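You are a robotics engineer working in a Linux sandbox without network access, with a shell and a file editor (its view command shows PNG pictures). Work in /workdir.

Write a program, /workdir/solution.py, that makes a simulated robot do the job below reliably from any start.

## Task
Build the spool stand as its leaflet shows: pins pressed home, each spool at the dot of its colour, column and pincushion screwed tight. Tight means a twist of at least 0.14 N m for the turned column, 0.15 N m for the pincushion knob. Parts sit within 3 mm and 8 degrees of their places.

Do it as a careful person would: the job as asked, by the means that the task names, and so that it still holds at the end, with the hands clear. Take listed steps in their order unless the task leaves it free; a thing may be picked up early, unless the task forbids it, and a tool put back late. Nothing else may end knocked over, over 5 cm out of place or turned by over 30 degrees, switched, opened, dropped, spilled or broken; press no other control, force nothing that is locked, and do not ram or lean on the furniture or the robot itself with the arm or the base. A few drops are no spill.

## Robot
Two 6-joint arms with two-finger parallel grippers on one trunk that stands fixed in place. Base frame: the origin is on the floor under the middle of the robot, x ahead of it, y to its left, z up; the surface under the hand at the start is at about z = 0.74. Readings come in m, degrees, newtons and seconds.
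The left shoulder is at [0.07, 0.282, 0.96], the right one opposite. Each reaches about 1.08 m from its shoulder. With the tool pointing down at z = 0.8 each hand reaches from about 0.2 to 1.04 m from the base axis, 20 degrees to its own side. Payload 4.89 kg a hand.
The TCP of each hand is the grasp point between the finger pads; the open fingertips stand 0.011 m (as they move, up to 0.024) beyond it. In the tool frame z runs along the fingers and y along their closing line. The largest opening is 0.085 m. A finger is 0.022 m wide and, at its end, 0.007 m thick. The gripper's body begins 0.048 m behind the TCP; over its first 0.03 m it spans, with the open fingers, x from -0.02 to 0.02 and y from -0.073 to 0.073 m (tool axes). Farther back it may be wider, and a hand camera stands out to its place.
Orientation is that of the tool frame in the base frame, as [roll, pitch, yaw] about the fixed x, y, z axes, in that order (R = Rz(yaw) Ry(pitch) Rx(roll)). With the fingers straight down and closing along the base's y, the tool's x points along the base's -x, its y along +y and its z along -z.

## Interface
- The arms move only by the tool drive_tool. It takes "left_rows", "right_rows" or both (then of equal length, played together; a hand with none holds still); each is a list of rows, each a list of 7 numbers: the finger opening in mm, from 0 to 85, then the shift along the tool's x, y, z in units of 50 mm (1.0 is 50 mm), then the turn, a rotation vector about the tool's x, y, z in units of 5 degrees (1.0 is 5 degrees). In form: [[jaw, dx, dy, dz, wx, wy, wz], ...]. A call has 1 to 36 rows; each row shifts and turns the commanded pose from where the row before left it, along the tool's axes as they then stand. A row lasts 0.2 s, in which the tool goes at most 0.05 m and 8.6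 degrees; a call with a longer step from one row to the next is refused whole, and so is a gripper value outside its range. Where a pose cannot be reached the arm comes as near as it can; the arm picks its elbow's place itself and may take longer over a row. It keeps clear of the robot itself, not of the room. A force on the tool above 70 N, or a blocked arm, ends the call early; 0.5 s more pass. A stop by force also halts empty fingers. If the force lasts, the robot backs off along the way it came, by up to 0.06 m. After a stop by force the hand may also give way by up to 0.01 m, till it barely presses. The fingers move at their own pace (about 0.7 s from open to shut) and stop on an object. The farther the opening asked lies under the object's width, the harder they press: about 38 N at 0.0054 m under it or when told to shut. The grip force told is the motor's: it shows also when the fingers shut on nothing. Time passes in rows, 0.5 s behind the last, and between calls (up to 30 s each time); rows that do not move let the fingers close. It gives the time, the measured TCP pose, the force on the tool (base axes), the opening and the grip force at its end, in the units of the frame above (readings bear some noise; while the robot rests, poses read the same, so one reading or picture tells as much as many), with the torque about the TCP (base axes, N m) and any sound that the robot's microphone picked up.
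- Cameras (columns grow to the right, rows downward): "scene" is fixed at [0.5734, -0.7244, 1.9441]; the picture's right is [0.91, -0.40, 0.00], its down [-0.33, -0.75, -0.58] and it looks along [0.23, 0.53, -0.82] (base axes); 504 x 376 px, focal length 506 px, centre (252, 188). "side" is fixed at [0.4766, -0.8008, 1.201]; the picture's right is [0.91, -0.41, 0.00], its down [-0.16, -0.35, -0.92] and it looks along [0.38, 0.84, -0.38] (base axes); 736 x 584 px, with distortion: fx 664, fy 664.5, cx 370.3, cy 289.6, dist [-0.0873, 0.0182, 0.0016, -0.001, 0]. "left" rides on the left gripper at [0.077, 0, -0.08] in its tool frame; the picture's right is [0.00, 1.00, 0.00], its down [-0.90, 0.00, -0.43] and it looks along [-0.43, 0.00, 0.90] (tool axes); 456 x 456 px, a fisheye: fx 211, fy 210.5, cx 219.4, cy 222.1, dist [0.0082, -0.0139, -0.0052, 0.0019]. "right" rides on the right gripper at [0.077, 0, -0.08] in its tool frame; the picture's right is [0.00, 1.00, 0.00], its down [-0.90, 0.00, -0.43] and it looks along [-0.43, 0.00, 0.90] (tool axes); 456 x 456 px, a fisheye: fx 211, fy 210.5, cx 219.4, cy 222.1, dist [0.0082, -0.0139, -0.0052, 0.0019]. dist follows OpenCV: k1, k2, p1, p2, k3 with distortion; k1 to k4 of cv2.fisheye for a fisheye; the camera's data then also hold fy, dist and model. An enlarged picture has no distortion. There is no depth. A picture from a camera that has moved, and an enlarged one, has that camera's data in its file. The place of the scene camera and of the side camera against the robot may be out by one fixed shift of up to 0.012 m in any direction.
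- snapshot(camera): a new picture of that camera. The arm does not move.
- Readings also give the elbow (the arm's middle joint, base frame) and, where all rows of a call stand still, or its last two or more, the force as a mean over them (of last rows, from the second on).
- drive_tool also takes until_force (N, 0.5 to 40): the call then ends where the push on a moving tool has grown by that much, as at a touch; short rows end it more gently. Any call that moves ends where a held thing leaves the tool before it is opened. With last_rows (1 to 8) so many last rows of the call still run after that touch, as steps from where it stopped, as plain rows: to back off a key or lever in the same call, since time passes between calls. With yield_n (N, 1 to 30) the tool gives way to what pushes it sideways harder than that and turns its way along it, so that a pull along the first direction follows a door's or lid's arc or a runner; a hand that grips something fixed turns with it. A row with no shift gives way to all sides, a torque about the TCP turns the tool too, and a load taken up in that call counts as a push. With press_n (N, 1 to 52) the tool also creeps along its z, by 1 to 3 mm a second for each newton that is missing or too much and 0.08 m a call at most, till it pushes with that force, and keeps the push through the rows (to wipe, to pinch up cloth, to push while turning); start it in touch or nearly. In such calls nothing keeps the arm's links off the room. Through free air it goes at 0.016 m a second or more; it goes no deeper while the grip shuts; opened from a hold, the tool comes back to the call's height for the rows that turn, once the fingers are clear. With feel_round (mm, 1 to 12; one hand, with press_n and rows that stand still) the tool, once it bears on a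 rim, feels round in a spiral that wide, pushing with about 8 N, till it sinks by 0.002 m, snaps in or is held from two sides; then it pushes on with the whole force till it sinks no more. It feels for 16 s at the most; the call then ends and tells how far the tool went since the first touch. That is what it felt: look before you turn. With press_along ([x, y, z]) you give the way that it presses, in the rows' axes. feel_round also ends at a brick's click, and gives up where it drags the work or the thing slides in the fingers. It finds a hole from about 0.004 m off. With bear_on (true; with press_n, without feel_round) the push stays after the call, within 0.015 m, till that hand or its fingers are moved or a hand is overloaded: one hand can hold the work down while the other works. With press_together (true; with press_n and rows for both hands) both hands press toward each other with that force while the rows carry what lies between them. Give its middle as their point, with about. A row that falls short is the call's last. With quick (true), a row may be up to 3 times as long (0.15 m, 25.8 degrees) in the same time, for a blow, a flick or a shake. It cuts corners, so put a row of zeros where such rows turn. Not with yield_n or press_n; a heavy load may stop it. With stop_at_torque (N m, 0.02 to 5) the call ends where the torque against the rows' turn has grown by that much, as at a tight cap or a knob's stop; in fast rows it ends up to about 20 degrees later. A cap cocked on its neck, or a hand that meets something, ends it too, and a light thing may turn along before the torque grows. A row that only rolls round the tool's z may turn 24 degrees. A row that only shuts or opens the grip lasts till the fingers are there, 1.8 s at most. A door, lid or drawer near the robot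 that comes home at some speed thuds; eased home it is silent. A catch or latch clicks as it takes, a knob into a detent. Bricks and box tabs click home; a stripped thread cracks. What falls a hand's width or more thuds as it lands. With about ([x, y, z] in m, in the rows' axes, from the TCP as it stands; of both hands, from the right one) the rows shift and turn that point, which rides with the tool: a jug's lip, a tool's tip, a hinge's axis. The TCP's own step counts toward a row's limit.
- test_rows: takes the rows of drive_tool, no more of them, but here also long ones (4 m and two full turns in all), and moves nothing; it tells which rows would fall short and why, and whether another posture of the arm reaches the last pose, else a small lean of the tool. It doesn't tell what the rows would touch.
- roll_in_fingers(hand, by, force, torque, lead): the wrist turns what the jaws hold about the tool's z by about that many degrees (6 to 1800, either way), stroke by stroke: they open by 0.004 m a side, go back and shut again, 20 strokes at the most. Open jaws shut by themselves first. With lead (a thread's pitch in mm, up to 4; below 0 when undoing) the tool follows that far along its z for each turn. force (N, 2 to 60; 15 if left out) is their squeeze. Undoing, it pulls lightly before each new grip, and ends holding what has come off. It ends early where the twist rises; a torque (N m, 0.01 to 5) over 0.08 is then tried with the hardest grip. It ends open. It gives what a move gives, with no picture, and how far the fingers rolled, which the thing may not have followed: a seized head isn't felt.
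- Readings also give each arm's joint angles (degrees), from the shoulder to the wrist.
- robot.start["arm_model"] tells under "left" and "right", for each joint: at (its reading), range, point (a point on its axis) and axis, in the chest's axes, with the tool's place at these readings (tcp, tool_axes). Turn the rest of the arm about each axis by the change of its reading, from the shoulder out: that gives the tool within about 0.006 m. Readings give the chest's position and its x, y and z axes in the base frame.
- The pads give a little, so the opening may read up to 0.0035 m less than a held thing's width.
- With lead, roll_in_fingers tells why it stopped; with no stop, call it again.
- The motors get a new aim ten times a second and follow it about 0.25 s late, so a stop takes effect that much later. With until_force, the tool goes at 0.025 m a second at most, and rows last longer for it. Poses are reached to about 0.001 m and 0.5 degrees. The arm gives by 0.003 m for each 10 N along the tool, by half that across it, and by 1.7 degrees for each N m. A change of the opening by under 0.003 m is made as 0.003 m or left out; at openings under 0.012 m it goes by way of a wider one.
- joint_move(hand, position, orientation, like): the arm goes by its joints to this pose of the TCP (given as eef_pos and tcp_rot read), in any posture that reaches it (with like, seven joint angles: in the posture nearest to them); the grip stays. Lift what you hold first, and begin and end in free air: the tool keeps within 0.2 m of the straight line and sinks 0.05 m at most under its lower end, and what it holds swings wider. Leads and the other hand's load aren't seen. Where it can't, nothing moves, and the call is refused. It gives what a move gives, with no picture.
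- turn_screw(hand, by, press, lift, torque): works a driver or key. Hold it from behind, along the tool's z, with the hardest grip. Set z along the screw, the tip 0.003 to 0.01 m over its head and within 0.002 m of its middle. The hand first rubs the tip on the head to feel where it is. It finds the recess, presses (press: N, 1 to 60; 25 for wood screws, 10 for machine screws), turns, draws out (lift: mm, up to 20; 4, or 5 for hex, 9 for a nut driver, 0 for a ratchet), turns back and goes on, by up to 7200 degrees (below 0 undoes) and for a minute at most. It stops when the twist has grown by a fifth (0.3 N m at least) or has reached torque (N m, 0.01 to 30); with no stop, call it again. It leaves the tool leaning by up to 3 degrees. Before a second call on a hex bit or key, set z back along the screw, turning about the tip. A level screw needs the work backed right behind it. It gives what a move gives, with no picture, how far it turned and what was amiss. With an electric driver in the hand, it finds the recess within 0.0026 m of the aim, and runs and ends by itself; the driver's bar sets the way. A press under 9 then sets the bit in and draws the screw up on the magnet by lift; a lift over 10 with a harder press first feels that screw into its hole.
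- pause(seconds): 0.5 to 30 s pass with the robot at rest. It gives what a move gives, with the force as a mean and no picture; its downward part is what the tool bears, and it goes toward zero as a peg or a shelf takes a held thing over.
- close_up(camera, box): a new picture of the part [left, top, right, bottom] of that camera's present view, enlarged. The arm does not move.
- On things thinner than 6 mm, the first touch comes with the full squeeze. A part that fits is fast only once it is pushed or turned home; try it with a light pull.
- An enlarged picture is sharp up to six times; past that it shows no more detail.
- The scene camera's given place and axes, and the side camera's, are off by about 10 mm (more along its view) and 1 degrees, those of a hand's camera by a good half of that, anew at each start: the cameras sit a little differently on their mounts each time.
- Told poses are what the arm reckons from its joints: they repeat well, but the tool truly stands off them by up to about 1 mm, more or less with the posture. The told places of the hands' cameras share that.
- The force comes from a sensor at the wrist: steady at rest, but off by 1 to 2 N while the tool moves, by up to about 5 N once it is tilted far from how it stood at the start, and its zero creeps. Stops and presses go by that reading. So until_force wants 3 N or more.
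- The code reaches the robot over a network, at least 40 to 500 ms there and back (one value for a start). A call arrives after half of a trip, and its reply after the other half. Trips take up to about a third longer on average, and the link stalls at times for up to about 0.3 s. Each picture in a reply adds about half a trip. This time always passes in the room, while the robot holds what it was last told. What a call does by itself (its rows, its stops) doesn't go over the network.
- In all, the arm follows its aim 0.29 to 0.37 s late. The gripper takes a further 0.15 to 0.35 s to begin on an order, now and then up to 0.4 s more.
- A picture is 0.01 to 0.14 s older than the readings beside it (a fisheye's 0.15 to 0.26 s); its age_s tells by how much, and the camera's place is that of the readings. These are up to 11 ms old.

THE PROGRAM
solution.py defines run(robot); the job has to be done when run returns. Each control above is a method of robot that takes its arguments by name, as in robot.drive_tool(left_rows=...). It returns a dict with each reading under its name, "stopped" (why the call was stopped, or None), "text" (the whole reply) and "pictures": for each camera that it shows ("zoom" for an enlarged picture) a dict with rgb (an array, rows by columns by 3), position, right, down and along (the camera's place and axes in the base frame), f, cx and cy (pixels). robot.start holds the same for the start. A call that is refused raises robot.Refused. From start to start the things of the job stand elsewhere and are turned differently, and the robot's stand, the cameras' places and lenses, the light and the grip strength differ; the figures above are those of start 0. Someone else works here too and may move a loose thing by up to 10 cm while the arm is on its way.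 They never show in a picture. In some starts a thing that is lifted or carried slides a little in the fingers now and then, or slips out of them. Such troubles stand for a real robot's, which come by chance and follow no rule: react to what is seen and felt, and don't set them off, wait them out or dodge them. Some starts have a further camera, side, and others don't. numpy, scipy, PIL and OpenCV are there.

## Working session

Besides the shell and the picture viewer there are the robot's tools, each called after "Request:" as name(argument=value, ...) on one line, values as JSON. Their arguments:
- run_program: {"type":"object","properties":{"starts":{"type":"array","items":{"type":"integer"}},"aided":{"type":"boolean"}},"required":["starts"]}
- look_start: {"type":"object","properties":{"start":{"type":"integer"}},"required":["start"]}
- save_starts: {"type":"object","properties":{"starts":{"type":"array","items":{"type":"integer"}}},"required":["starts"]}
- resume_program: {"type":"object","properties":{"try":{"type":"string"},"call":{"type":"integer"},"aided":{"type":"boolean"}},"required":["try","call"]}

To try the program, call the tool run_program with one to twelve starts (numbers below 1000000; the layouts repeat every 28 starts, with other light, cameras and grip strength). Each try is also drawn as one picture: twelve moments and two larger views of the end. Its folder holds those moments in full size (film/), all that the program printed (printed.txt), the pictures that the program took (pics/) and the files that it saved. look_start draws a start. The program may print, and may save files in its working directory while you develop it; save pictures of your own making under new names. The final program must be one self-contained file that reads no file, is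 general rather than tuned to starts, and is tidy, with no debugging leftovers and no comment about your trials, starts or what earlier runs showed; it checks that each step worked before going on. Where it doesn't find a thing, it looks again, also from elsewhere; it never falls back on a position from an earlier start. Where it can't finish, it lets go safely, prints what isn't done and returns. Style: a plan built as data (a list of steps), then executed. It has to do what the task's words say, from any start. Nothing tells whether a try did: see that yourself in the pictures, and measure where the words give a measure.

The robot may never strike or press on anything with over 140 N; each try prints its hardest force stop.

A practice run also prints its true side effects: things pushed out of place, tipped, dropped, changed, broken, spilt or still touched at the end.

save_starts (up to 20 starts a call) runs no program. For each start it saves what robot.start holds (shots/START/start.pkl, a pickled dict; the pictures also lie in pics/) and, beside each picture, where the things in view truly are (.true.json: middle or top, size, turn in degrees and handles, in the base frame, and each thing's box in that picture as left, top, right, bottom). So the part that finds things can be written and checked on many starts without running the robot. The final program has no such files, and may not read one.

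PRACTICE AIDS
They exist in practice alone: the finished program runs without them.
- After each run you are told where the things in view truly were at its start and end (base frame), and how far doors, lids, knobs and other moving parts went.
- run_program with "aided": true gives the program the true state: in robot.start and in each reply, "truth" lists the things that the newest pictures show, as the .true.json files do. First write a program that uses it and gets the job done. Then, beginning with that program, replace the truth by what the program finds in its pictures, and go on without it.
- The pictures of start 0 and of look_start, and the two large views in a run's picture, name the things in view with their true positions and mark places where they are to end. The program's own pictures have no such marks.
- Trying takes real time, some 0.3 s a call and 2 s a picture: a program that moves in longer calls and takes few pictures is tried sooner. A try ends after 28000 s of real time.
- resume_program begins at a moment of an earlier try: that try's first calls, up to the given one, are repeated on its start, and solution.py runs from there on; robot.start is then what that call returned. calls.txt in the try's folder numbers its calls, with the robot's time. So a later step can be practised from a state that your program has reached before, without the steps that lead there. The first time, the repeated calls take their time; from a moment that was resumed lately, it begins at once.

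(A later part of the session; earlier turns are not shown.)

```bash
cd /workdir && ls -la . src tmp runs && cat src/p1_geometry.py
```

```text
.:
total 88
drwxr-xr-x  8 agent agent 4096 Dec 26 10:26 .
drwxr-xr-x 22 root  root  4096 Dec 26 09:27 ..
-rw-r--r--  1 agent agent 2838 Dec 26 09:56 ba0.py
-rw-r--r--  1 agent agent 2921 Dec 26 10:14 exp.py
-rw-r--r--  1 agent agent 7834 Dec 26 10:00 fit0.py
-rw-r--r--  1 agent agent 3652 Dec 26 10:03 lib0.py
-rw-r--r--  1 agent agent 1286 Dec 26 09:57 meas.py
-rw-r--r--  1 agent agent  821 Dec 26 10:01 meas2.py
-rw-r--r--  1 agent agent  929 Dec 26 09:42 mont.py
drwxr-xr-x  2 agent agent 4096 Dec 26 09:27 pics
-rw-r--r--  1 agent agent  576 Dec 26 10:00 rect.py
drwxr-xr-x  9 agent agent 4096 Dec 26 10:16 runs
drwxr-xr-x 30 agent agent 4096 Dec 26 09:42 shots
-rw-r--r--  1 agent agent 6573 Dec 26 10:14 solution.py
drwxr-xr-x  2 agent agent 4096 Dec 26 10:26 src
drwxr-xr-x  3 agent agent 4096 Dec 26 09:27 start0
-rw-r--r--  1 agent agent  902 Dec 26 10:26 t_kin.py
drwxr-xr-x  2 agent agent 4096 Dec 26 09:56 tmp
-rw-r--r--  1 agent agent  351 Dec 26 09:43 truthlib.py
-rw-r--r--  1 agent agent 1179 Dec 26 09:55 vis0.py

runs:
total 36
drwxr-xr-x 9 agent agent 4096 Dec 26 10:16 .
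drwxr-xr-x 8 agent agent 4096 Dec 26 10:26 ..
drwxr-xr-x 4 agent agent 4096 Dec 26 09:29 001_start0
drwxr-xr-x 4 agent agent 4096 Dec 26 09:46 004_start0
drwxr-xr-x 4 agent agent 4096 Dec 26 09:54 005_start7
drwxr-xr-x 4 agent agent 4096 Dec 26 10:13 006_start20
drwxr-xr-x 4 agent agent 4096 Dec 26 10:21 007_start20
drwxr-xr-x 4 agent agent 4096 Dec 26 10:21 007_start48
drwxr-xr-x 4 agent agent 4096 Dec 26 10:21 007_start76

src:
total 24
drwxr-xr-x 2 agent agent  4096 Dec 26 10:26 .
drwxr-xr-x 8 agent agent  4096 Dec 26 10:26 ..
-rw-r--r-- 1 agent agent 14711 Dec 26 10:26 p1_geometry.py

tmp:
total 2328
drwxr-xr-x 2 agent agent    4096 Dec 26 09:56 .
drwxr-xr-x 8 agent agent    4096 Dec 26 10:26 ..
-rw-r--r-- 1 agent agent  875130 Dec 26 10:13 a.png
-rw-r--r-- 1 agent agent 1493642 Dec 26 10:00 b.png
-rw-r--r-- 1 agent agent     487 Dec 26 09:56 cal7.pkl
"""Builds the spool stand of the leaflet.

Every part is a solid model that is fitted to the edges in the hand cameras' pictures: on the
table before it is taken, in the fingers before it is put in, and in its place afterwards.
Lengths are in metres and angles in radians, except in the tables of shapes (mm) and where a
name says otherwise. A pose is a 4 x 4 matrix; a part's origin is the middle of its foot.
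"""
import itertools
import math
from dataclasses import dataclass

import cv2
import numpy as np
from scipy.optimize import least_squares
from scipy.spatial.transform import Rotation

MM = 0.001
DEG = math.pi / 180
UP = np.array([0.0, 0.0, 1.0])
TABLE = 0.74


class Trouble(Exception):
    """An attempt did not work; it may be tried again after a fresh look."""


# ---------------------------------------------------------------- poses

def shift(x=0.0, y=0.0, z=0.0):
    pose = np.eye(4)
    pose[:3, 3] = x, y, z
    return pose


def turn(x=0.0, y=0.0, z=0.0):
    pose = np.eye(4)
    pose[:3, :3] = cv2.Rodrigues(np.array([x, y, z], float))[0]
    return pose


def frame(axes, origin):
    pose = shift(*origin)
    pose[:3, :3] = axes
    return pose


def inverse(pose):
    return frame(pose[:3, :3].T, -pose[:3, :3].T @ pose[:3, 3])


def carry(pose, points):
    return np.asarray(points) @ pose[:3, :3].T + pose[:3, 3]


def rotation_between(a, b):
    """The rotation vector from pose a to pose b, in a's axes."""
    return Rotation.from_matrix(a[:3, :3].T @ b[:3, :3]).as_rotvec()


def distance(a, b):
    return float(np.linalg.norm(a[:3, 3] - b[:3, 3]))


def blend(a, b, share):
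    pose = a @ turn(*(share * rotation_between(a, b)))
    pose[:3, 3] = a[:3, 3] + share * (b[:3, 3] - a[:3, 3])
    return pose


def raised(pose, height):
    return shift(z=height) @ pose


def heading(vector):
    return math.atan2(vector[1], vector[0])


def wrapped(angle):
    return (angle + math.pi) % (2 * math.pi) - math.pi


def unit(vectors):
    return vectors / (np.linalg.norm(vectors, axis=-1, keepdims=True) + 1e-12)


def circle(count):
    angles = (np.arange(count) + 0.5) * 2 * math.pi / count
    return np.stack([np.cos(angles), np.sin(angles), 0 * angles], axis=1)


def hand_axes(azimuth, tilt):
    """Tool axes with the camera toward the azimuth; a tilt above zero raises the camera."""
    return turn(z=azimuth) @ turn(y=-tilt) @ turn(x=math.pi)


# ---------------------------------------------------------------- the arms

SHOULDER = np.array([0.06, 0.42, 0.96])
UPPER_ARM, FOREARM, WRIST_ASIDE, WRIST_AHEAD, WRIST_TO_TCP = 0.425, 0.392, 0.134, 0.100, 0.242
ROLL_LIMIT = 170 * DEG


def shoulder(side):
    return SHOULDER * [1, side, 1]


def arm_plane(pan):
    return np.array([math.cos(pan), math.sin(pan), 0.0]), np.array([-math.sin(pan), math.cos(pan), 0.0])


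def joints_for(side, tool, spare=5 * MM):
    """Pan, upper arm, forearm and wrist link from upright, sideways lean and roll; or None."""
    x, z = tool[:3, 0], tool[:3, 2]
    wrist = tool[:3, 3] - WRIST_TO_TCP * z - shoulder(side)
    span = math.hypot(wrist[0], wrist[1])
    if span < 0.25:
        return None
    pan = heading(wrist) + side * math.asin(WRIST_ASIDE / span)
    ahead, across = arm_plane(pan)
    lean = math.asin(np.clip(z @ across, -1, 1))
    pitch = math.atan2(z @ ahead, -z[2])
    link = ahead * math.cos(pitch) + UP * math.sin(pitch)
    out, up = (wrist - WRIST_AHEAD * link) @ ahead, (wrist - WRIST_AHEAD * link)[2]
    reach = math.hypot(out, up)
    if not 0.3 < reach < UPPER_ARM + FOREARM - spare or abs(lean) > 62 * DEG or abs(pitch) > 80 * DEG:
        return None
    bend = math.acos((reach ** 2 - UPPER_ARM ** 2 - FOREARM ** 2) / (2 * UPPER_ARM * FOREARM))
    upper = math.atan2(out, up) - math.atan2(FOREARM * math.sin(bend), UPPER_ARM + FOREARM * math.cos(bend))
    roll = math.atan2(tool[:3, 1] @ -link, x @ -link)
    if abs(roll) > ROLL_LIMIT + 6 * DEG - 1000 * spare * DEG or upper + bend + pitch < 40 * DEG:
        return None
    return np.array([pan, upper, upper + bend, pitch, lean, roll])


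def arm_at(side, joints):
    """The tool's pose, and the arm's links as (start, end, radius)."""
    pan, upper, fore, pitch, lean, roll = joints
    ahead, across = arm_plane(pan)
    inward = -side * across
    elbow = shoulder(side) + UPPER_ARM * (ahead * math.sin(upper) + UP * math.cos(upper))
    knuckle = elbow + FOREARM * (ahead * math.sin(fore) + UP * math.cos(fore))
    link = ahead * math.cos(pitch) + UP * math.sin(pitch)
    wrist = knuckle + WRIST_ASIDE * inward + WRIST_AHEAD * link
    z = math.cos(lean) * (ahead * math.sin(pitch) - UP * math.cos(pitch)) + math.sin(lean) * across
    axes = np.column_stack([-link, np.cross(link, z), z])
    tool = frame(axes, wrist + WRIST_TO_TCP * z) @ turn(z=-roll)
    links = [(shoulder(side) + 0.138 * inward, elbow + 0.138 * inward, 0.07),
             (elbow, knuckle, 0.055),
             (knuckle - 0.02 * inward, knuckle + WRIST_ASIDE * inward, 0.05),
             (wrist - (WRIST_AHEAD + 0.02) * link, wrist, 0.05),
             (wrist - 0.02 * z, wrist + 0.085 * z, 0.047)]
    return tool, links


# ---------------------------------------------------------------- the gripper

PAD_HALF_WIDTH = 11 * MM
WIDEST = 85 * MM


def fingertip(gap):
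    """How far the fingertips stand beyond the TCP at this opening."""
    return 24.2 * MM - 57.15 * MM + math.sqrt((57.15 * MM) ** 2 - (gap / 2 - 5.3 * MM) ** 2)


def gripper_boxes(gap):
    """The gripper as boxes in the tool frame: (box, low or high corner, xyz)."""
    y, tip = gap / 2 / MM, fingertip(gap) / MM
    finger = [((-11, y, tip - 38), (11, y + 7, tip)),
              ((-8, y + 7, tip - 40), (8, y + 13, tip - 6)),
              ((-20, y, -50), (20, y + 22, tip - 38)),
              ((-15, y + 20, -50), (15, y + 31, tip - 44))]
    other = [((a[0], -b[1], a[2]), (b[0], -a[1], b[2])) for a, b in finger]
    wide = max(58, y + 31)
    body = [((-20, -wide, -100), (20, wide, -48)),
            ((-37, -37, -160), (37, 37, -99)),
            ((-55, -18, -126), (-20, 18, -83)),
            ((30, -8, -130), (72, 8, -98)),
            ((64, -15, -118), (102, 15, -78))]
    return np.array(finger + other + body) * MM


# ---------------------------------------------------------------- solids

class Turned:
    """A solid of revolution about z.

    outline holds (z, radius, colour from there up); rings are the circles (z, radius) that
    show as edges; bore holds (z, radius) of a hole; face is the colour of the top.
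    """

    def __init__(self, outline, rings, bore=((0, 0),), face=None, at=(0, 0)):
        self.z, self.r = np.array([row[:2] for row in outline], float).T * MM
        self.colours = [row[2] if len(row) > 2 else None for row in outline]
        self.rings = np.array(rings, float).reshape(-1, 2) * MM
        self.bore = np.array(bore, float).T * MM
        self.face = face
        self.place = shift(at[0] * MM, at[1] * MM)
        self.middle = np.array([0, 0, (self.z[0] + self.z[-1]) / 2])
        self.radius = math.hypot(self.r.max(), (self.z[-1] - self.z[0]) / 2)

    def holds(self, points, skin=0.25 * MM):
        r, z = np.hypot(points[..., 0], points[..., 1]), points[..., 2]
        hole = np.interp(z, *self.bore)
        return ((z > self.z[0] + skin) & (z < self.z[-1] - skin)
                & (r < np.interp(z, self.z, self.r) - skin) & ((r > hole + skin) | (hole == 0)))

    def edges(self, eye):
        """Points on the rings and on the silhouette as seen from the eye, with their tangents."""
        points, tangents = [np.zeros((0, 3))], [np.zeros((0, 3))]
        for z, r in self.rings:
            spokes = circle(int(np.clip(r / MM * 4, 16, 80)))
            points.append(spokes * r + UP * z)
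            tangents.append(np.cross(UP, spokes))
        for z0, z1, r0, r1 in zip(self.z, self.z[1:], self.r, self.r[1:]):
            if z1 - z0 < 0.5 * MM:
                continue
            count = int(np.clip((z1 - z0) / (0.8 * MM), 1, 30))
            z = z0 + (np.arange(count) + 0.5) / count * (z1 - z0)
            r, slope = np.interp(z, self.z, self.r), (r1 - r0) / (z1 - z0)
            grazing = (r + slope * (eye[2] - z)) / max(math.hypot(eye[0], eye[1]), 1e-6)
            z, r, grazing = (a[np.abs(grazing) < 1] for a in (z, r, grazing))
            for sign in (1, -1):
                angle = heading(eye) + sign * np.arccos(grazing)
                spokes = np.stack([np.cos(angle), np.sin(angle), 0 * angle], axis=1)
                points.append(spokes * r[:, None] + UP * z[:, None])
                tangents.append(unit(np.cross(spokes - UP * slope, eye - points[-1])))
        return np.concatenate(points), np.concatenate(tangents)

    def surface(self, step):
        """Patches of the surface as (points, normals, colour)."""
        profile = list(zip(self.z, self.r)) + [(self.z[-1], self.bore[1, -1])]
        for (z0, r0), (z1, r1), colour in zip(profile, profile[1:], self.colours[:-1] + [self.face]):
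            length = math.hypot(z1 - z0, r1 - r0)
            count = max(1, round(length / step))
            for share in (np.arange(count) + 0.5) / count if length > 0 else ():
                r = r0 + share * (r1 - r0)
                spokes = circle(max(8, int(2 * math.pi * r / step)))
                yield (spokes * r + UP * (z0 + share * (z1 - z0)),
                       (spokes * (z1 - z0) + UP * (r0 - r1)) / length, colour)

    def corners(self, step):
        return np.concatenate([circle(max(8, int(2 * math.pi * r / step))) * r + UP * z
                               for z, r in zip(self.z, self.r)])


class Block:
    """A box between two corners, in the frame place."""

    def __init__(self, low, high, colour=None, place=np.eye(4)):
        self.low, self.high = np.array(low) * MM, np.array(high) * MM
        self.colour, self.place = colour, place
        self.middle = (self.low + self.high) / 2
        self.radius = np.linalg.norm(self.high - self.low) / 2

    def holds(self, points, skin=0.25 * MM):
        return ((points > self.low + skin) & (points < self.high - skin)).all(axis=-1)

    def lattice(self, step, flat):
        """Points all over the box, with each axis in flat held at its two ends."""
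        ticks = [np.array([a, b]) if axis in flat else
                 a + (b - a) * (np.arange(n := max(1, round((b - a) / step))) + 0.5) / n
                 for axis, (a, b) in enumerate(zip(self.low, self.high))]
        return np.stack(np.meshgrid(*ticks), axis=-1).reshape(-1, 3)

    def edges(self, eye):
        lines = [self.lattice(self.radius / 25, {0, 1, 2} - {axis}) for axis in range(3)]
        return np.concatenate(lines), np.repeat(np.eye(3), [len(line) for line in lines], axis=0)

    def surface(self, step):
        for axis in range(3):
            points = self.lattice(step, {axis})
            yield points, np.sign(points - self.middle) * np.eye(3)[axis], self.colour

    def corners(self, step):
        return np.concatenate([self.lattice(step, {0, 1, 2} - {axis}) for axis in range(3)])


class Shape:
    """The solids of one kind of thing, with points for collisions and for colours."""

    def __init__(self, solids, step=6 * MM):
        self.solids = solids
        self.cloud = np.concatenate([carry(solid.place, points) for solid in solids for points in
                                     [solid.corners(step)] + [patch[0] for patch in solid.surface(step)]])
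        self.height = self.cloud[:, 2].max()
        self.radius = np.hypot(self.cloud[:, 0], self.cloud[:, 1]).max()
        patches = [(carry(solid.place, points), normals @ solid.place[:3, :3].T, colour)
                   for solid in solids for points, normals, colour in solid.surface(solid.radius / 6) if colour]
        self.paint = {colour: tuple(np.concatenate([patch[k] for patch in patches if patch[2] == colour])
                                    for k in (0, 1))
                      for colour in dict.fromkeys(patch[2] for patch in patches)}


def around(radius, degrees):
    return radius * math.cos(degrees * DEG), radius * math.sin(degrees * DEG)


def reel(colour, radius, core, flange, height, bore, face):
    return Shape([Turned(
        [(0, radius), (flange, radius), (flange + 0.01, core, colour), (height - flange - 0.01, core),
         (height - flange, radius), (height, radius)],
        [(0, radius), (flange + 0.1, core), (height - flange, radius), (height, radius), (height, bore + 1),
         (height - 1, bore)],
        bore=[(0, bore + 1), (1, bore), (height - 1, bore), (height, bore + 1)], face=face)])


# The x axis of the base points at its red dot, that of the deck at its thimble post.
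DOT_DEGREES = {"red": 0, "yellow": 72, "green": 144, "blue": 216, "pink": 288}
BASE_TOP, HOLE_CIRCLE, PIN_DEPTH, DECK_PLATE, PEG_CIRCLE, COLUMN_SHOULDER = 24, 54, 14, 8, 43, 116

BASE = Shape(
    [Turned([(0, 84, "walnut"), (22, 84), (24, 82)], [(22, 84)], face="walnut"),
     Turned([(24, 3.95), (36, 3.95), (37, 3)], [(37, 3)])]
    + [Turned([(24, 5.25), (24.1, 5.25)], [(24.1, 5.25)], face=colour, at=around(75.8, degrees))
       for colour, degrees in DOT_DEGREES.items()], step=8 * MM)
COLUMN = Shape([Turned(
    [(0, 15.6, "cherry"), (15.5, 15.6), (20, 12.4, "cherry"), (104, 12.4), (110, 15.6, "cherry"), (115, 15.6),
     (116, 14.5), (116.01, 5.6, "cherry"), (140, 5.6), (141, 3.1), (151.5, 3.1)],
    [(0, 15.6), (115, 15.6), (140, 5.6), (151.5, 2.6)])])
PIN = Shape([Turned([(0, 2), (1, 2.95, "brass"), (69, 2.95), (70, 2)], [(1, 2.95), (0, 2), (69, 2.95), (70, 2)])])
DECK = Shape(
    [Turned([(0, 57.8), (5.8, 57.8), (7.8, 55.8, "maple"), (7.81, 15), (25.8, 15)],
            [(5.8, 57.8), (7.8, 55.8), (7.9, 15), (25.8, 15), (25.8, 6.3)], bore=[(0, 6.3)], face="maple"),
     Turned([(7.8, 6, "cherry"), (22, 6), (23.7, 4.5)], [(7.9, 6), (23.7, 4.5)], face="cherry", at=around(43, 0))]
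    + [Turned([(7.8, 2.5), (20, 2.5), (22.8, 1.1)], [(7.9, 2.5), (22.8, 1.1)], at=around(43, degrees))
       for degrees in (120, 240)])
KNOB = Shape([Turned(
    [(0, 14), (4.7, 14), (4.71, 23.85, "cherry"), (17.8, 23.85)]
    + [(17.81 + 19.7 * math.sin(a * DEG), 23.3 * math.cos(a * DEG), "crimson") for a in range(0, 90, 5)],
    [(4.71, 23.85), (17.8, 23.85)])])
SPOOLS = {colour: reel(colour, 15.95, 14.65, 4.1, 49.6, 3.5, "white") for colour in DOT_DEGREES}
BOBBIN = reel("purple", 10.3, 9.55, 0.9, 11.5, 3.05, None)
THIMBLE = Shape([Turned([(0, 9.95), (3.5, 9.25), (18.8, 8.4), (22.3, 5.95)], [(0, 9.95), (22.3, 5.95)])])
RACK = Shape([Block((-22, -105, 0), (22, 105, 26), "slate")], step=8 * MM)
RACK_PITCH, RACK_FLOOR = 40 * MM, 6 * MM
LEAFLET = Shape([Block((0, -210, 0), (2, 210, 297), "white", turn(y=30 * DEG))], step=15 * MM)
```

```bash
cd /workdir && cat vis0.py fit0.py lib0.py exp.py truthlib.py mont.py
```

```text
import json, numpy as np, cv2, glob, math
from scipy.spatial.transform import Rotation as Rot
from scipy.optimize import least_squares
np.set_printoptions(precision=4, suppress=True, linewidth=160)
def load(f):
    j=json.load(open(f[:-4]+'.json')); j['rgb']=cv2.imread(f)[:,:,::-1].copy(); return j
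class Cam:
    def __init__(s,p,d=np.zeros(6)):
        R=np.column_stack([p['right'],p['down'],p['along']]); u,_,v=np.linalg.svd(R); R=u@v
        s.c=np.array(p['position'])+R@d[:3]; s.R=R@Rot.from_rotvec(d[3:]).as_matrix(); s.f=p['f']; s.pp=np.array([p['cx'],p['cy']])-0.5; s.rgb=p['rgb']
    def proj(s,X):
        q=(np.asarray(X)-s.c)@s.R; return q[...,:2]/q[...,2:]*s.f+s.pp
    def ray(s,uv):
        uv=np.asarray(uv,float); q=np.concatenate([(uv-s.pp)/s.f,np.ones(uv.shape[:-1]+(1,))],-1); return q@s.R.T
    def plane(s,uv,z):
        d=s.ray(uv); return s.c+d*((z-s.c[2])/d[...,2:])
    def rect(s,O,ex,ey,res,n):
        i,j=np.meshgrid(np.arange(n[0])-(n[0]-1)/2,np.arange(n[1])-(n[1]-1)/2)
        uv=s.proj(np.array(O)+res*(i[...,None]*np.array(ex)+j[...,None]*np.array(ey))).astype(np.float32)
        return cv2.remap(s.rgb,uv[...,0],uv[...,1],cv2.INTER_CUBIC)
from vis0 import *
import pickle
from mont import mont
class Solid:
    def __init__(s,outline,rings=(),bore=None,at=(0,0)):
        s.o=np.array(outline,float)/1000; s.rings=np.array(rings,float).reshape(-1,2)/1000
        s.bore=None if bore is None else np.array(bore,float)/1000; s.at=np.array([*at,0])/1000
    def inside(s,P,m=0.0002):
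        P=P-s.at; r=np.hypot(P[...,0],P[...,1]); z=P[...,2]
        ok=(z>s.o[0,0]+m)&(z<s.o[-1,0]-m)&(r<np.interp(z,s.o[:,0],s.o[:,1])-m)
        if s.bore is not None: ok&=r>np.interp(z,s.bore[:,0],s.bore[:,1])+m
        return ok
    def contour(s,eye,n=48,m=8):
        e=eye-s.at; Ps=[];Ts=[]
        for z,r in s.rings:
            a=(np.arange(n)+0.5)*2*np.pi/n
            Ps.append(np.stack([r*np.cos(a),r*np.sin(a),z+0*a],1)); Ts.append(np.stack([-np.sin(a),np.cos(a),0*a],1))
        rho,phi=np.hypot(e[0],e[1]),np.arctan2(e[1],e[0])
        for (z0,r0),(z1,r1) in zip(s.o[:-1],s.o[1:]):
            k=(r1-r0)/max(z1-z0,1e-6); mm=m if len(s.o)<14 else 2; t=(np.arange(mm)+0.5)/mm; z=z0+t*(z1-z0); r=r0+t*(r1-r0)
            c=(r+k*(e[2]-z))/rho; bad=np.abs(c)>=1
            for sg in(1,-1):
                a=phi+sg*np.arccos(np.clip(c,-1,1)); P=np.stack([r*np.cos(a),r*np.sin(a),z],1)
                T=np.cross(np.stack([np.cos(a),np.sin(a),-k+0*a],1),e-P); T[bad]=0
                Ps.append(P); Ts.append(T/(np.linalg.norm(T,axis=1,keepdims=True)+1e-12))
        return np.concatenate(Ps)+s.at,np.concatenate(Ts)
STEPS=np.cumsum(np.linspace(0.0005,0.004,50))
def feats(sol,c,R,t,vis=True):
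    eye=(c.c-t)@R; PT=[s.contour(eye) for s in sol]; P=np.concatenate([p for p,_ in PT]); T=np.concatenate([p for _,p in PT])
    uv=c.proj(P@R.T+t)
    if not vis: return uv
    ok=np.linalg.norm(T,axis=1)>0.5
    D=eye-P; D/=np.linalg.norm(D,axis=1,keepdims=True); Q=P[:,None]+D[:,None]*STEPS[:,None]
    for s in sol: ok&=~s.inside(Q).any(1)
    tt=c.proj((P+1e-4*T)@R.T+t)-uv; tt/=np.linalg.norm(tt,axis=1,keepdims=True)+1e-12
    ok&=(uv>4).all(1)&(uv<451).all(1)
    return uv,np.stack([-tt[:,1],tt[:,0]],1),ok
def edges(c,uv,n,L):
    if not hasattr(c,'sm'): c.sm=cv2.GaussianBlur(c.rgb.astype(np.float32),(0,0),1.0)
    s=np.arange(-L,L+0.01,0.25); pr=0; t=np.stack([n[:,1],-n[:,0]],1)
    for k in(-2,0,2):
        q=(uv[:,None]+n[:,None]*s[:,None]+k*t[:,None]).astype(np.float32); pr=pr+cv2.remap(c.sm,q[...,0],q[...,1],cv2.INTER_CUBIC)/3
    g=np.linalg.norm(np.gradient(pr,0.25,axis=1),axis=-1); g=cv2.GaussianBlur(g,(7,1),1.5)
    pk=np.zeros_like(g); pk[:,1:-1]=np.where((g[:,1:-1]>=g[:,2:])&(g[:,1:-1]>g[:,:-2]),g[:,1:-1],0)
    i=np.argmax(np.sqrt(pk)*np.exp(-0.5*(s/(0.6*L))**2),1); j=np.arange(len(i))
    return s[i],pk[j,i]
def fit(build,x0,sig,cams,Ls=(8,6,5,4,3,3,2,2,2)):
    x=np.array(x0,float); x0=x.copy(); sig=np.array(sig,float)
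    for L in Ls:
        J=[];r=[];w=[]
        for c in cams:
            uv,n,ok=feats(*build(x)[:1],c,*build(x)[1:]); d,g=edges(c,uv[ok],n[ok],L)
            Jc=[]
            for k in range(len(x)):
                y=x.copy(); y[k]+=sig[k]*0.01; b=build(y); Jc.append(((feats(b[0],c,b[1],b[2],False)-uv)*n).sum(1)[ok]/0.01)
            J.append(np.array(Jc).T); r.append(d); w.append(g/(g+4))
        J=np.concatenate(J); r=np.concatenate(r); w0=np.concatenate(w); dx=np.zeros(len(x))
        for it in range(5):
            w=w0/(1+((r-J@dx)/(L/4))**2)
            dx=np.linalg.solve(J.T@(J*w[:,None])+np.eye(len(x))*2,J.T@(w*r)-2*(x-x0)/sig)
        x=x+dx*sig
    return x,np.mean((np.abs(r)<1)&(w0>0.2))
def draw(build,x,cams,k=2):
    out=[]
    for c in cams:
        im=cv2.resize(c.rgb[:,:,::-1],None,fx=k,fy=k,interpolation=cv2.INTER_CUBIC); b=build(x); uv,n,ok=feats(b[0],c,b[1],b[2])
        for p in uv[ok]: cv2.circle(im,tuple(np.round((p+0.5)*k-0.5).astype(int)),1,(255,255,0),-1)
        out.append(im)
    return out
if __name__=='__main__':
    cal=pickle.load(open('tmp/cal7.pkl','rb')); d='runs/005_start7/pics/'
    cams=lambda h,*vs:[Cam(load(d+'%03d_zoom.png'%v),cal[h]) for v in vs]
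    I=np.eye(3); ims=[]
    def go(name,build,P,cs,show=(0,1)):
        names=list(P); x,q=fit(lambda x:build(**dict(zip(names,x))),[P[k][0] for k in names],[P[k][1] for k in names],cs)
        print(name,round(q,2),{k:round(float(v),2) for k,v in zip(names,x)})
        ims.extend(draw(lambda x:build(**dict(zip(names,x))),x,[cs[i] for i in show],1.4))
    T=lambda x,y,z:np.array([x,y,z])/1000
    def knob(x,y,r,z0,z1,rd,H):
        a=np.linspace(0,np.pi/2,30)[:-1]
        return [Solid([(z0,r),(z1,r)]+[(z1+0.01+(H-z1)*np.sin(t),rd*np.cos(t)) for t in a],[(z0,r),(z1,r)])],I,T(x,y,740.4)
    go('knob',knob,dict(x=(952.1,1),y=(-23.4,1),r=(24,1),z0=(4.5,1),z1=(17.5,1),rd=(23.8,1),H=(37.5,1)),cams('right',110,113),(1,))
    def spool(x,y,r,rt,f,H,rh,ch): return [Solid([(0,r),(f,r),(f+.01,rt),(H-f-.01,rt),(H-f,r),(H,r)],[(0,r),(f,r),(f+0.1,rt),(H-f,r),(H,r),(H,rh+ch),(H-ch,rh)],[(H-ch,rh),(H,rh+ch)])],I,T(x,y,740.4)
    go('spool',spool,dict(x=(786,1),y=(-201.4,1),r=(16,1),rt=(14.8,1),f=(4,1),H=(50,1),rh=(3.4,.5),ch=(1,.5)),cams('right',118,121),(1,))
    def thim(x,y,r,z1,r1,z2,r2,H,r3): return [Solid([(0,r),(z1,r1),(z2,r2),(H,r3)],[(0,r),(z2,r2),(H,r3)])],I,T(x,y,740.4)
    go('thimble',thim,dict(x=(794,1),y=(-268.4,1),r=(9.7,1),z1=(3,1),r1=(9.3,1),z2=(19,1),r2=(8.3,1),H=(23,1),r3=(5.7,1)),cams('right',126,129),(0,1))
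    go('bobbin',spool,dict(x=(602.2,1),y=(-185.4,1),r=(10.3,1),rt=(9.5,1),f=(0.9,.3),H=(11.7,1),rh=(3.1,.5),ch=(0.9,.5)),cams('right',134,137),(1,))
    def deck(x,y,yaw,r,t,c,rh,H,rb,R1,rp,hp,R2,rq,hq,a1,a2):
        S=[Solid([(0,r),(t-c,r),(t,r-c),(t+.01,rh),(H,rh)],[(0,r),(t-c,r),(t,r-c),(t+.1,rh),(H,rh),(H,rb)],[(0,rb),(H,rb)])]
        for a in(a1,a2): S.append(Solid([(t,rp),(hp-3,rp),(hp,rp*0.45)],[(t+.1,rp),(hp,rp*.45)],at=(R1*np.cos(np.radians(a)),R1*np.sin(np.radians(a)))))
        S.append(Solid([(t,rq),(hq-2,rq),(hq,rq-1.5)],[(t+.1,rq),(hq-2,rq),(hq,rq-1.5)],at=(R2,0)))
        return S,Rot.from_euler('z',yaw,degrees=True).as_matrix(),T(x,y,740)
    cs=cams('left',53,57,61); C=np.array([0.968,0.326,0.746])
    for uv in ((1424,358),(1698,165),(1740,430)):
        X=cs[0].plane(np.array([uv[0]-1280,uv[1]])*456/640,0.7465)-C; print(np.hypot(*X[:2]),np.degrees(np.arctan2(X[1],X[0])))
    go('deck',deck,dict(x=(968,1),y=(326,1),yaw=(-80,1),r=(58,1),t=(6,1),c=(1.5,1),rh=(14.5,1),H=(26,1),rb=(6.2,1),R1=(42,1),rp=(2.4,.3),hp=(21,1),R2=(42,1),rq=(5.5,.5),hq=(21,1),a1=(120,1),a2=(240,1)),cs,(0,2))
    def col(x,y,yaw,r,z1,z2,rs,z3,z4,z5,z6,r6,rg,z7,rt,H):
        R=Rot.from_euler('yz',[90,yaw],degrees=True).as_matrix()
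        return [Solid([(0,r),(z1,r),(z2,rs),(z3,rs),(z4,r),(z5,r),(z6,r6),(z6+.01,rg),(z7,rg),(z7+1,rt),(H,rt)],[(0,r),(z5,r),(z6,r6),(z7,rg),(H,rt-.5)])],R,T(x,y,756)-0.076*R[:,2]
    go('col',col,dict(x=(913,1),y=(195,1),yaw=(24.5,1),r=(16,.3),z1=(16,1),z2=(20,1),rs=(13,1),z3=(104,1),z4=(110,1),z5=(115,1),z6=(118,1),r6=(14.5,1),rg=(5.5,1),z7=(140,1),rt=(3.8,1),H=(152,1)),cams('left',41,48),(1,))
    def pins(r,H,c,zt,**k): return [Solid([(zt,r),(H-c,r),(H,r-c)],[(H-c,r),(H,r-c),(zt+.1,4.3)],at=(k['x%d'%i],k['y%d'%i])) for i in range(3)],I,T(0,0,740)
    go('pins',pins,dict(r=(3,.3),H=(76,1),c=(1,.3),zt=(26,2),x0=(746,1),y0=(239,1),x1=(761,1),y1=(202,1),x2=(776,1),y2=(165,1)),cams('left',66,69,74),(0,))
    def base(x,y,yaw,Rh,rh,ch,rs,H,c):
        S=[Solid([(24,rs),(H-c,rs),(H,rs-c)],[(24.1,rs),(H,rs-c)])]
        for i in range(5): a=i*2*np.pi/5; S.append(Solid([(20,7),(24,7)],[(24,rh+ch),(24-ch,rh)],[(24-ch,rh),(24,rh+ch)],at=(Rh*np.cos(a),Rh*np.sin(a))))
        return S,Rot.from_euler('z',yaw,degrees=True).as_matrix(),T(x,y,739.9)
    go('base',base,dict(x=(711.2,.1),y=(1.2,.1),yaw=(-32.7,.1),Rh=(54,.5),rh=(3.1,.3),ch=(.9,.3),rs=(4,.5),H=(37,1),c=(1,.5)),cams('left',5,9,28,36),(3,))
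    mont(ims,'tmp/a.png',4,480)
import time, math, pickle
import numpy as np, cv2
from scipy.spatial.transform import Rotation as Rot
np.set_printoptions(precision=4, suppress=True, linewidth=160)
def pose(r,h):
    return np.array(r[h+'_eef_pos'],float), Rot.from_euler('xyz',r[h+'_tcp_rot'],degrees=True).as_matrix()
def down(yaw,tilt=0,tdir=0):
    """tool x at heading yaw (deg); z leaning by tilt toward heading tdir"""
    a=math.radians(yaw); x=np.array([math.cos(a),math.sin(a),0]); z=np.array([0,0,-1.]); R=np.column_stack([x,np.cross(z,x),z])
    t=math.radians(tdir); ax=np.array([math.sin(t),-math.cos(t),0])
    return Rot.from_rotvec(ax*math.radians(tilt)).as_matrix()@R
class B:
    def __init__(s,robot):
        s.robot=robot; s.r=robot.start; s.jaw={h:min(85,robot.start[h+'_finger_gap']*1000) for h in('left','right')}
    def call(s,name,**k):
        t=time.time(); r=getattr(s.robot,name)(**k)
        if 'left_eef_pos' in r: s.r=r
        s.dt=time.time()-t
        return r
    def rows(s,h,p,R,jaw,step=0.04,turn=8,p0=None,R0=None):
        if p0 is None: p0,R0=pose(s.r,h)
        rv=Rot.from_matrix(R0.T@R).as_rotvec(); d=np.array(p)-p0
        n=max(1,int(math.ceil(max(np.linalg.norm(d)/step,np.degrees(np.linalg.norm(rv))/turn))))
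        out=[]; Rc=R0
        for i in range(n):
            out.append([float(jaw),*(Rc.T@d/n/0.05),*(np.degrees(rv)/n/5)])
            Rc=Rc@Rot.from_rotvec(rv/n).as_matrix()
        return [[float(v) for v in r] for r in out]
    def move(s,h,p,R=None,jaw=None,step=0.04,turn=8,**k):
        if R is None: R=pose(s.r,h)[1]
        if jaw is not None: s.jaw[h]=jaw
        rows=s.rows(h,p,R,s.jaw[h],step,turn)
        for i in range(0,len(rows),36):
            r=s.call('drive_tool',**{h+'_rows':rows[i:i+36]},**k)
            if r['stopped']: break
        q,Q=pose(s.r,h)
        print('move',h,np.round(p,4),'err mm',np.round((q-p)*1000,1),'deg %.2f'%np.degrees(Rot.from_matrix(Q.T@R).magnitude()),'F',r[h+'_ft_force'],'T',r[h+'_ft_torque'],'gap',r[h+'_finger_gap'],r['stopped'],'t',r['t'],'dt %.1f'%s.dt,list(r.get('pictures',{})))
        return r
    def grip(s,h,jaw):
        s.jaw[h]=jaw
        r=s.call('drive_tool',**{h+'_rows':[[jaw,0,0,0,0,0,0]]})
        print('grip',h,jaw,'gap',r[h+'_finger_gap'],'gf',r[h+'_grip_force'],'F',r[h+'_ft_force'],r['stopped'],'t',r['t'])
        return r
CAM_P=np.array([0.077,0,-0.0796]); CAM_A=np.array([-0.43,0,0.9028])
def zoom(b,h,X,size):
    p,R=pose(b.r,h); c=p+R@CAM_P
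    al=R@CAM_A; ri=R[:,1]; dn=np.cross(al,ri)
    d=np.array(X)-c; u,v,w=d@ri,d@dn,d@al
    half=size/2/w; pts=[]
    for du,dv in((-1,0),(1,0),(0,-1),(0,1)):
        a,bb=u/w+du*half,v/w+dv*half; r=math.hypot(a,bb)+1e-9; th=math.atan(r)
        pts.append((219.4+211*th*a/r,222.1+210.5*th*bb/r))
    box=[pts[0][0],pts[2][1],pts[1][0],pts[3][1]]
    return b.call('close_up',camera=h,box=[int(round(min(456,max(0,v)))) for v in box])
def look(b,h,X,dist,R,size,via=None):
    p=np.array(X)-R@(CAM_P+dist*CAM_A)
    b.move(h,p,R); b.call('pause',seconds=0.5)
    return zoom(b,h,X,size)
def thing(b,n,k=0): return [t for t in b.robot.start['truth'] if n in t['name']][k]
def rep(tag,r,h):
    extra={k:v for k,v in r.items() if not k.startswith(('left_','right_','chest','text','truth','pictures','stopped','t')) and 'allow' not in k}
    print(tag,'t',r['t'],r[h+'_eef_pos'],r[h+'_tcp_rot'],'F',r[h+'_ft_force'],'T',r[h+'_ft_torque'],'gap',r[h+'_finger_gap'],'gf',r[h+'_grip_force'],'stop',r['stopped'],list(extra))
def tr(b,h,names):
    r=b.call('snapshot',camera=h)
    print('   truth',[(t['name'],t['centre'],t['yaw'],t['tilt']) for t in r['truth'] if any(n in t['name'] for n in names)])
def run(robot):
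    b=B(robot); h='left'
    B0=np.array(thing(b,'base')['centre']); B0[2]=0.764
    C=np.array(thing(b,'column')['centre']); C[2]=0.74
    Z=lambda jaw,dz=0,w=0:[jaw,0,0,dz/50,0,0,w/5]
    b.move(h,C+[0,0,0.21],down(180),jaw=60)
    b.move(h,C+[0,0,0.122],down(180))
    b.grip(h,0)
    b.move(h,C+[0,0,0.18],down(180))
    b.move(h,B0+[0,0,0.122+0.03],down(345),turn=20) if 0 else None
    b.move(h,B0+[0,0,0.122+0.03],down(270))
    b.move(h,B0+[0,0,0.122+0.016],down(345))
    r=b.move(h,B0+[0,0,0.122-0.002],None,step=0.003,until_force=5); rep('touch',r,h)
    done=False
    for k in range(6):
        r=b.call('drive_tool',left_rows=[Z(0)]*3+[Z(0,0,10)]*31,press_n=15,stop_at_torque=0.08); rep('turn %d'%k,r,h)
        tr(b,h,('base','column'))
        if r['stopped']: break
        r=b.call('drive_tool',left_rows=[Z(0,-7)]); rep('unload',r,h)
        r=b.call('drive_tool',left_rows=[Z(45)]); rep('open',r,h)
        r=b.call('drive_tool',left_rows=[Z(45,0,-310/13)]*13); rep('back',r,h)
        b.grip(h,0)
    for k in range(5):
        r=b.call('drive_tool',left_rows=[Z(0,0,2)]+[Z(0)]*2); rep('more',r,h)
        if r['left_ft_torque'][2]>0.3: break
    tr(b,h,('base','column'))
    r=b.call('drive_tool',left_rows=[Z(0,-7)]); rep('unload',r,h)
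    tr(b,h,('base','column'))
    b.grip(h,50)
    b.move(h,B0+[0,0,0.21],None)
    b.move(h,B0+[0,0,0.21],down(180))
    tr(b,h,('base','column'))
    t=[t for t in b.call('snapshot',camera=h)['truth'] if 'base' in t['name']][0]
    for k in (0,):
        P=np.array(thing(b,'spool pin',1)['centre']); P[2]=0.816
        b.move(h,P+[0,0,0.15],down(95),jaw=30)
        b.move(h,P+[0,0,0.04],down(95),jaw=30)
        b.move(h,P+[0,0,0.012],down(95))
        b.grip(h,0)
        b.move(h,P+[0,0,0.06],down(95))
        zoom(b,h,P+[0,0,0.015],0.06)
        a=math.radians(t['yaw']-90+72*3); Hh=np.array([*t['centre'][:2],0.764])+0.054*np.array([math.cos(a),math.sin(a),0]); R=down(math.degrees(a)-30)
        b.move(h,Hh+0.07*np.array([math.cos(a),math.sin(a),0])+[0,0,0.12],R)
        b.move(h,Hh+[0,0,0.082+0.008],R)
        zoom(b,h,Hh+[0,0,0.03],0.08)
        r=b.move(h,Hh+[0,0,0.06],R,step=0.002,until_force=4); rep('touch',r,h)
        for j in range(14):
            r=b.call('drive_tool',left_rows=[Z(0,2),Z(0),Z(0)]); rep('push',r,h)
            if r['left_ft_force'][2]>40: break
        zoom(b,h,Hh+[0,0,0.03],0.08)
        r=b.call('drive_tool',left_rows=[Z(0,-r['left_ft_force'][2]*0.45)]); rep('unload',r,h)
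        b.grip(h,25)
        b.move(h,Hh+[0,0,0.21],R)
        tr(b,h,('base','pin'))
    b.move(h,B0+[0,0,0.21],down(270),jaw=50)
    b.move(h,B0+[0,0,0.122],down(270),jaw=50)
    b.grip(h,0)
    for k in range(14):
        r=b.call('drive_tool',left_rows=[Z(0)]*2+[Z(0,0,2)]*2+[Z(0)]*2,press_n=30); rep('more',r,h)
        if 'sound' in r['text']: print(r['text'][-300:])
    tr(b,h,('base','column'))
    print('\n'*2500)
import json, glob, pickle, numpy as np
def truth(s):
    out=[]
    for f in glob.glob(f'shots/{s}/pics/*.true.json'):
        for t in json.load(open(f))['things']:
            if not any(o['name']==t['name'] and o['centre']==t['centre'] for o in out): out.append(t)
    return out
def start(s): return pickle.load(open(f'shots/{s}/start.pkl','rb'))
import sys, cv2, numpy as np
def mont(files, out, cols=3, w=None, labels=None):
    ims=[cv2.imread(f) if isinstance(f,str) else f for f in files]
    ims=[i if i is not None else np.zeros((50,50,3),np.uint8) for i in ims]
    if w: ims=[cv2.resize(i,(w,int(i.shape[0]*w/i.shape[1])),interpolation=cv2.INTER_AREA if i.shape[1]>w else cv2.INTER_CUBIC) for i in ims]
    H=max(i.shape[0] for i in ims); W=max(i.shape[1] for i in ims)
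    rows=(len(ims)+cols-1)//cols
    M=np.zeros((rows*H,cols*W,3),np.uint8)
    for k,i in enumerate(ims):
        r,c=divmod(k,cols); M[r*H:r*H+i.shape[0],c*W:c*W+i.shape[1]]=i
        if labels: cv2.putText(M,str(labels[k]),(c*W+4,r*H+16),cv2.FONT_HERSHEY_SIMPLEX,0.55,(0,255,255),1,cv2.LINE_AA)
    cv2.imwrite(out,M)
if __name__=='__main__':
    out=sys.argv[1]; cols=int(sys.argv[2]); w=int(sys.argv[3]) or None
    fs=sys.argv[4:]
    mont(fs,out,cols,w,[f.split('/')[-1][:-4] for f in fs])
```

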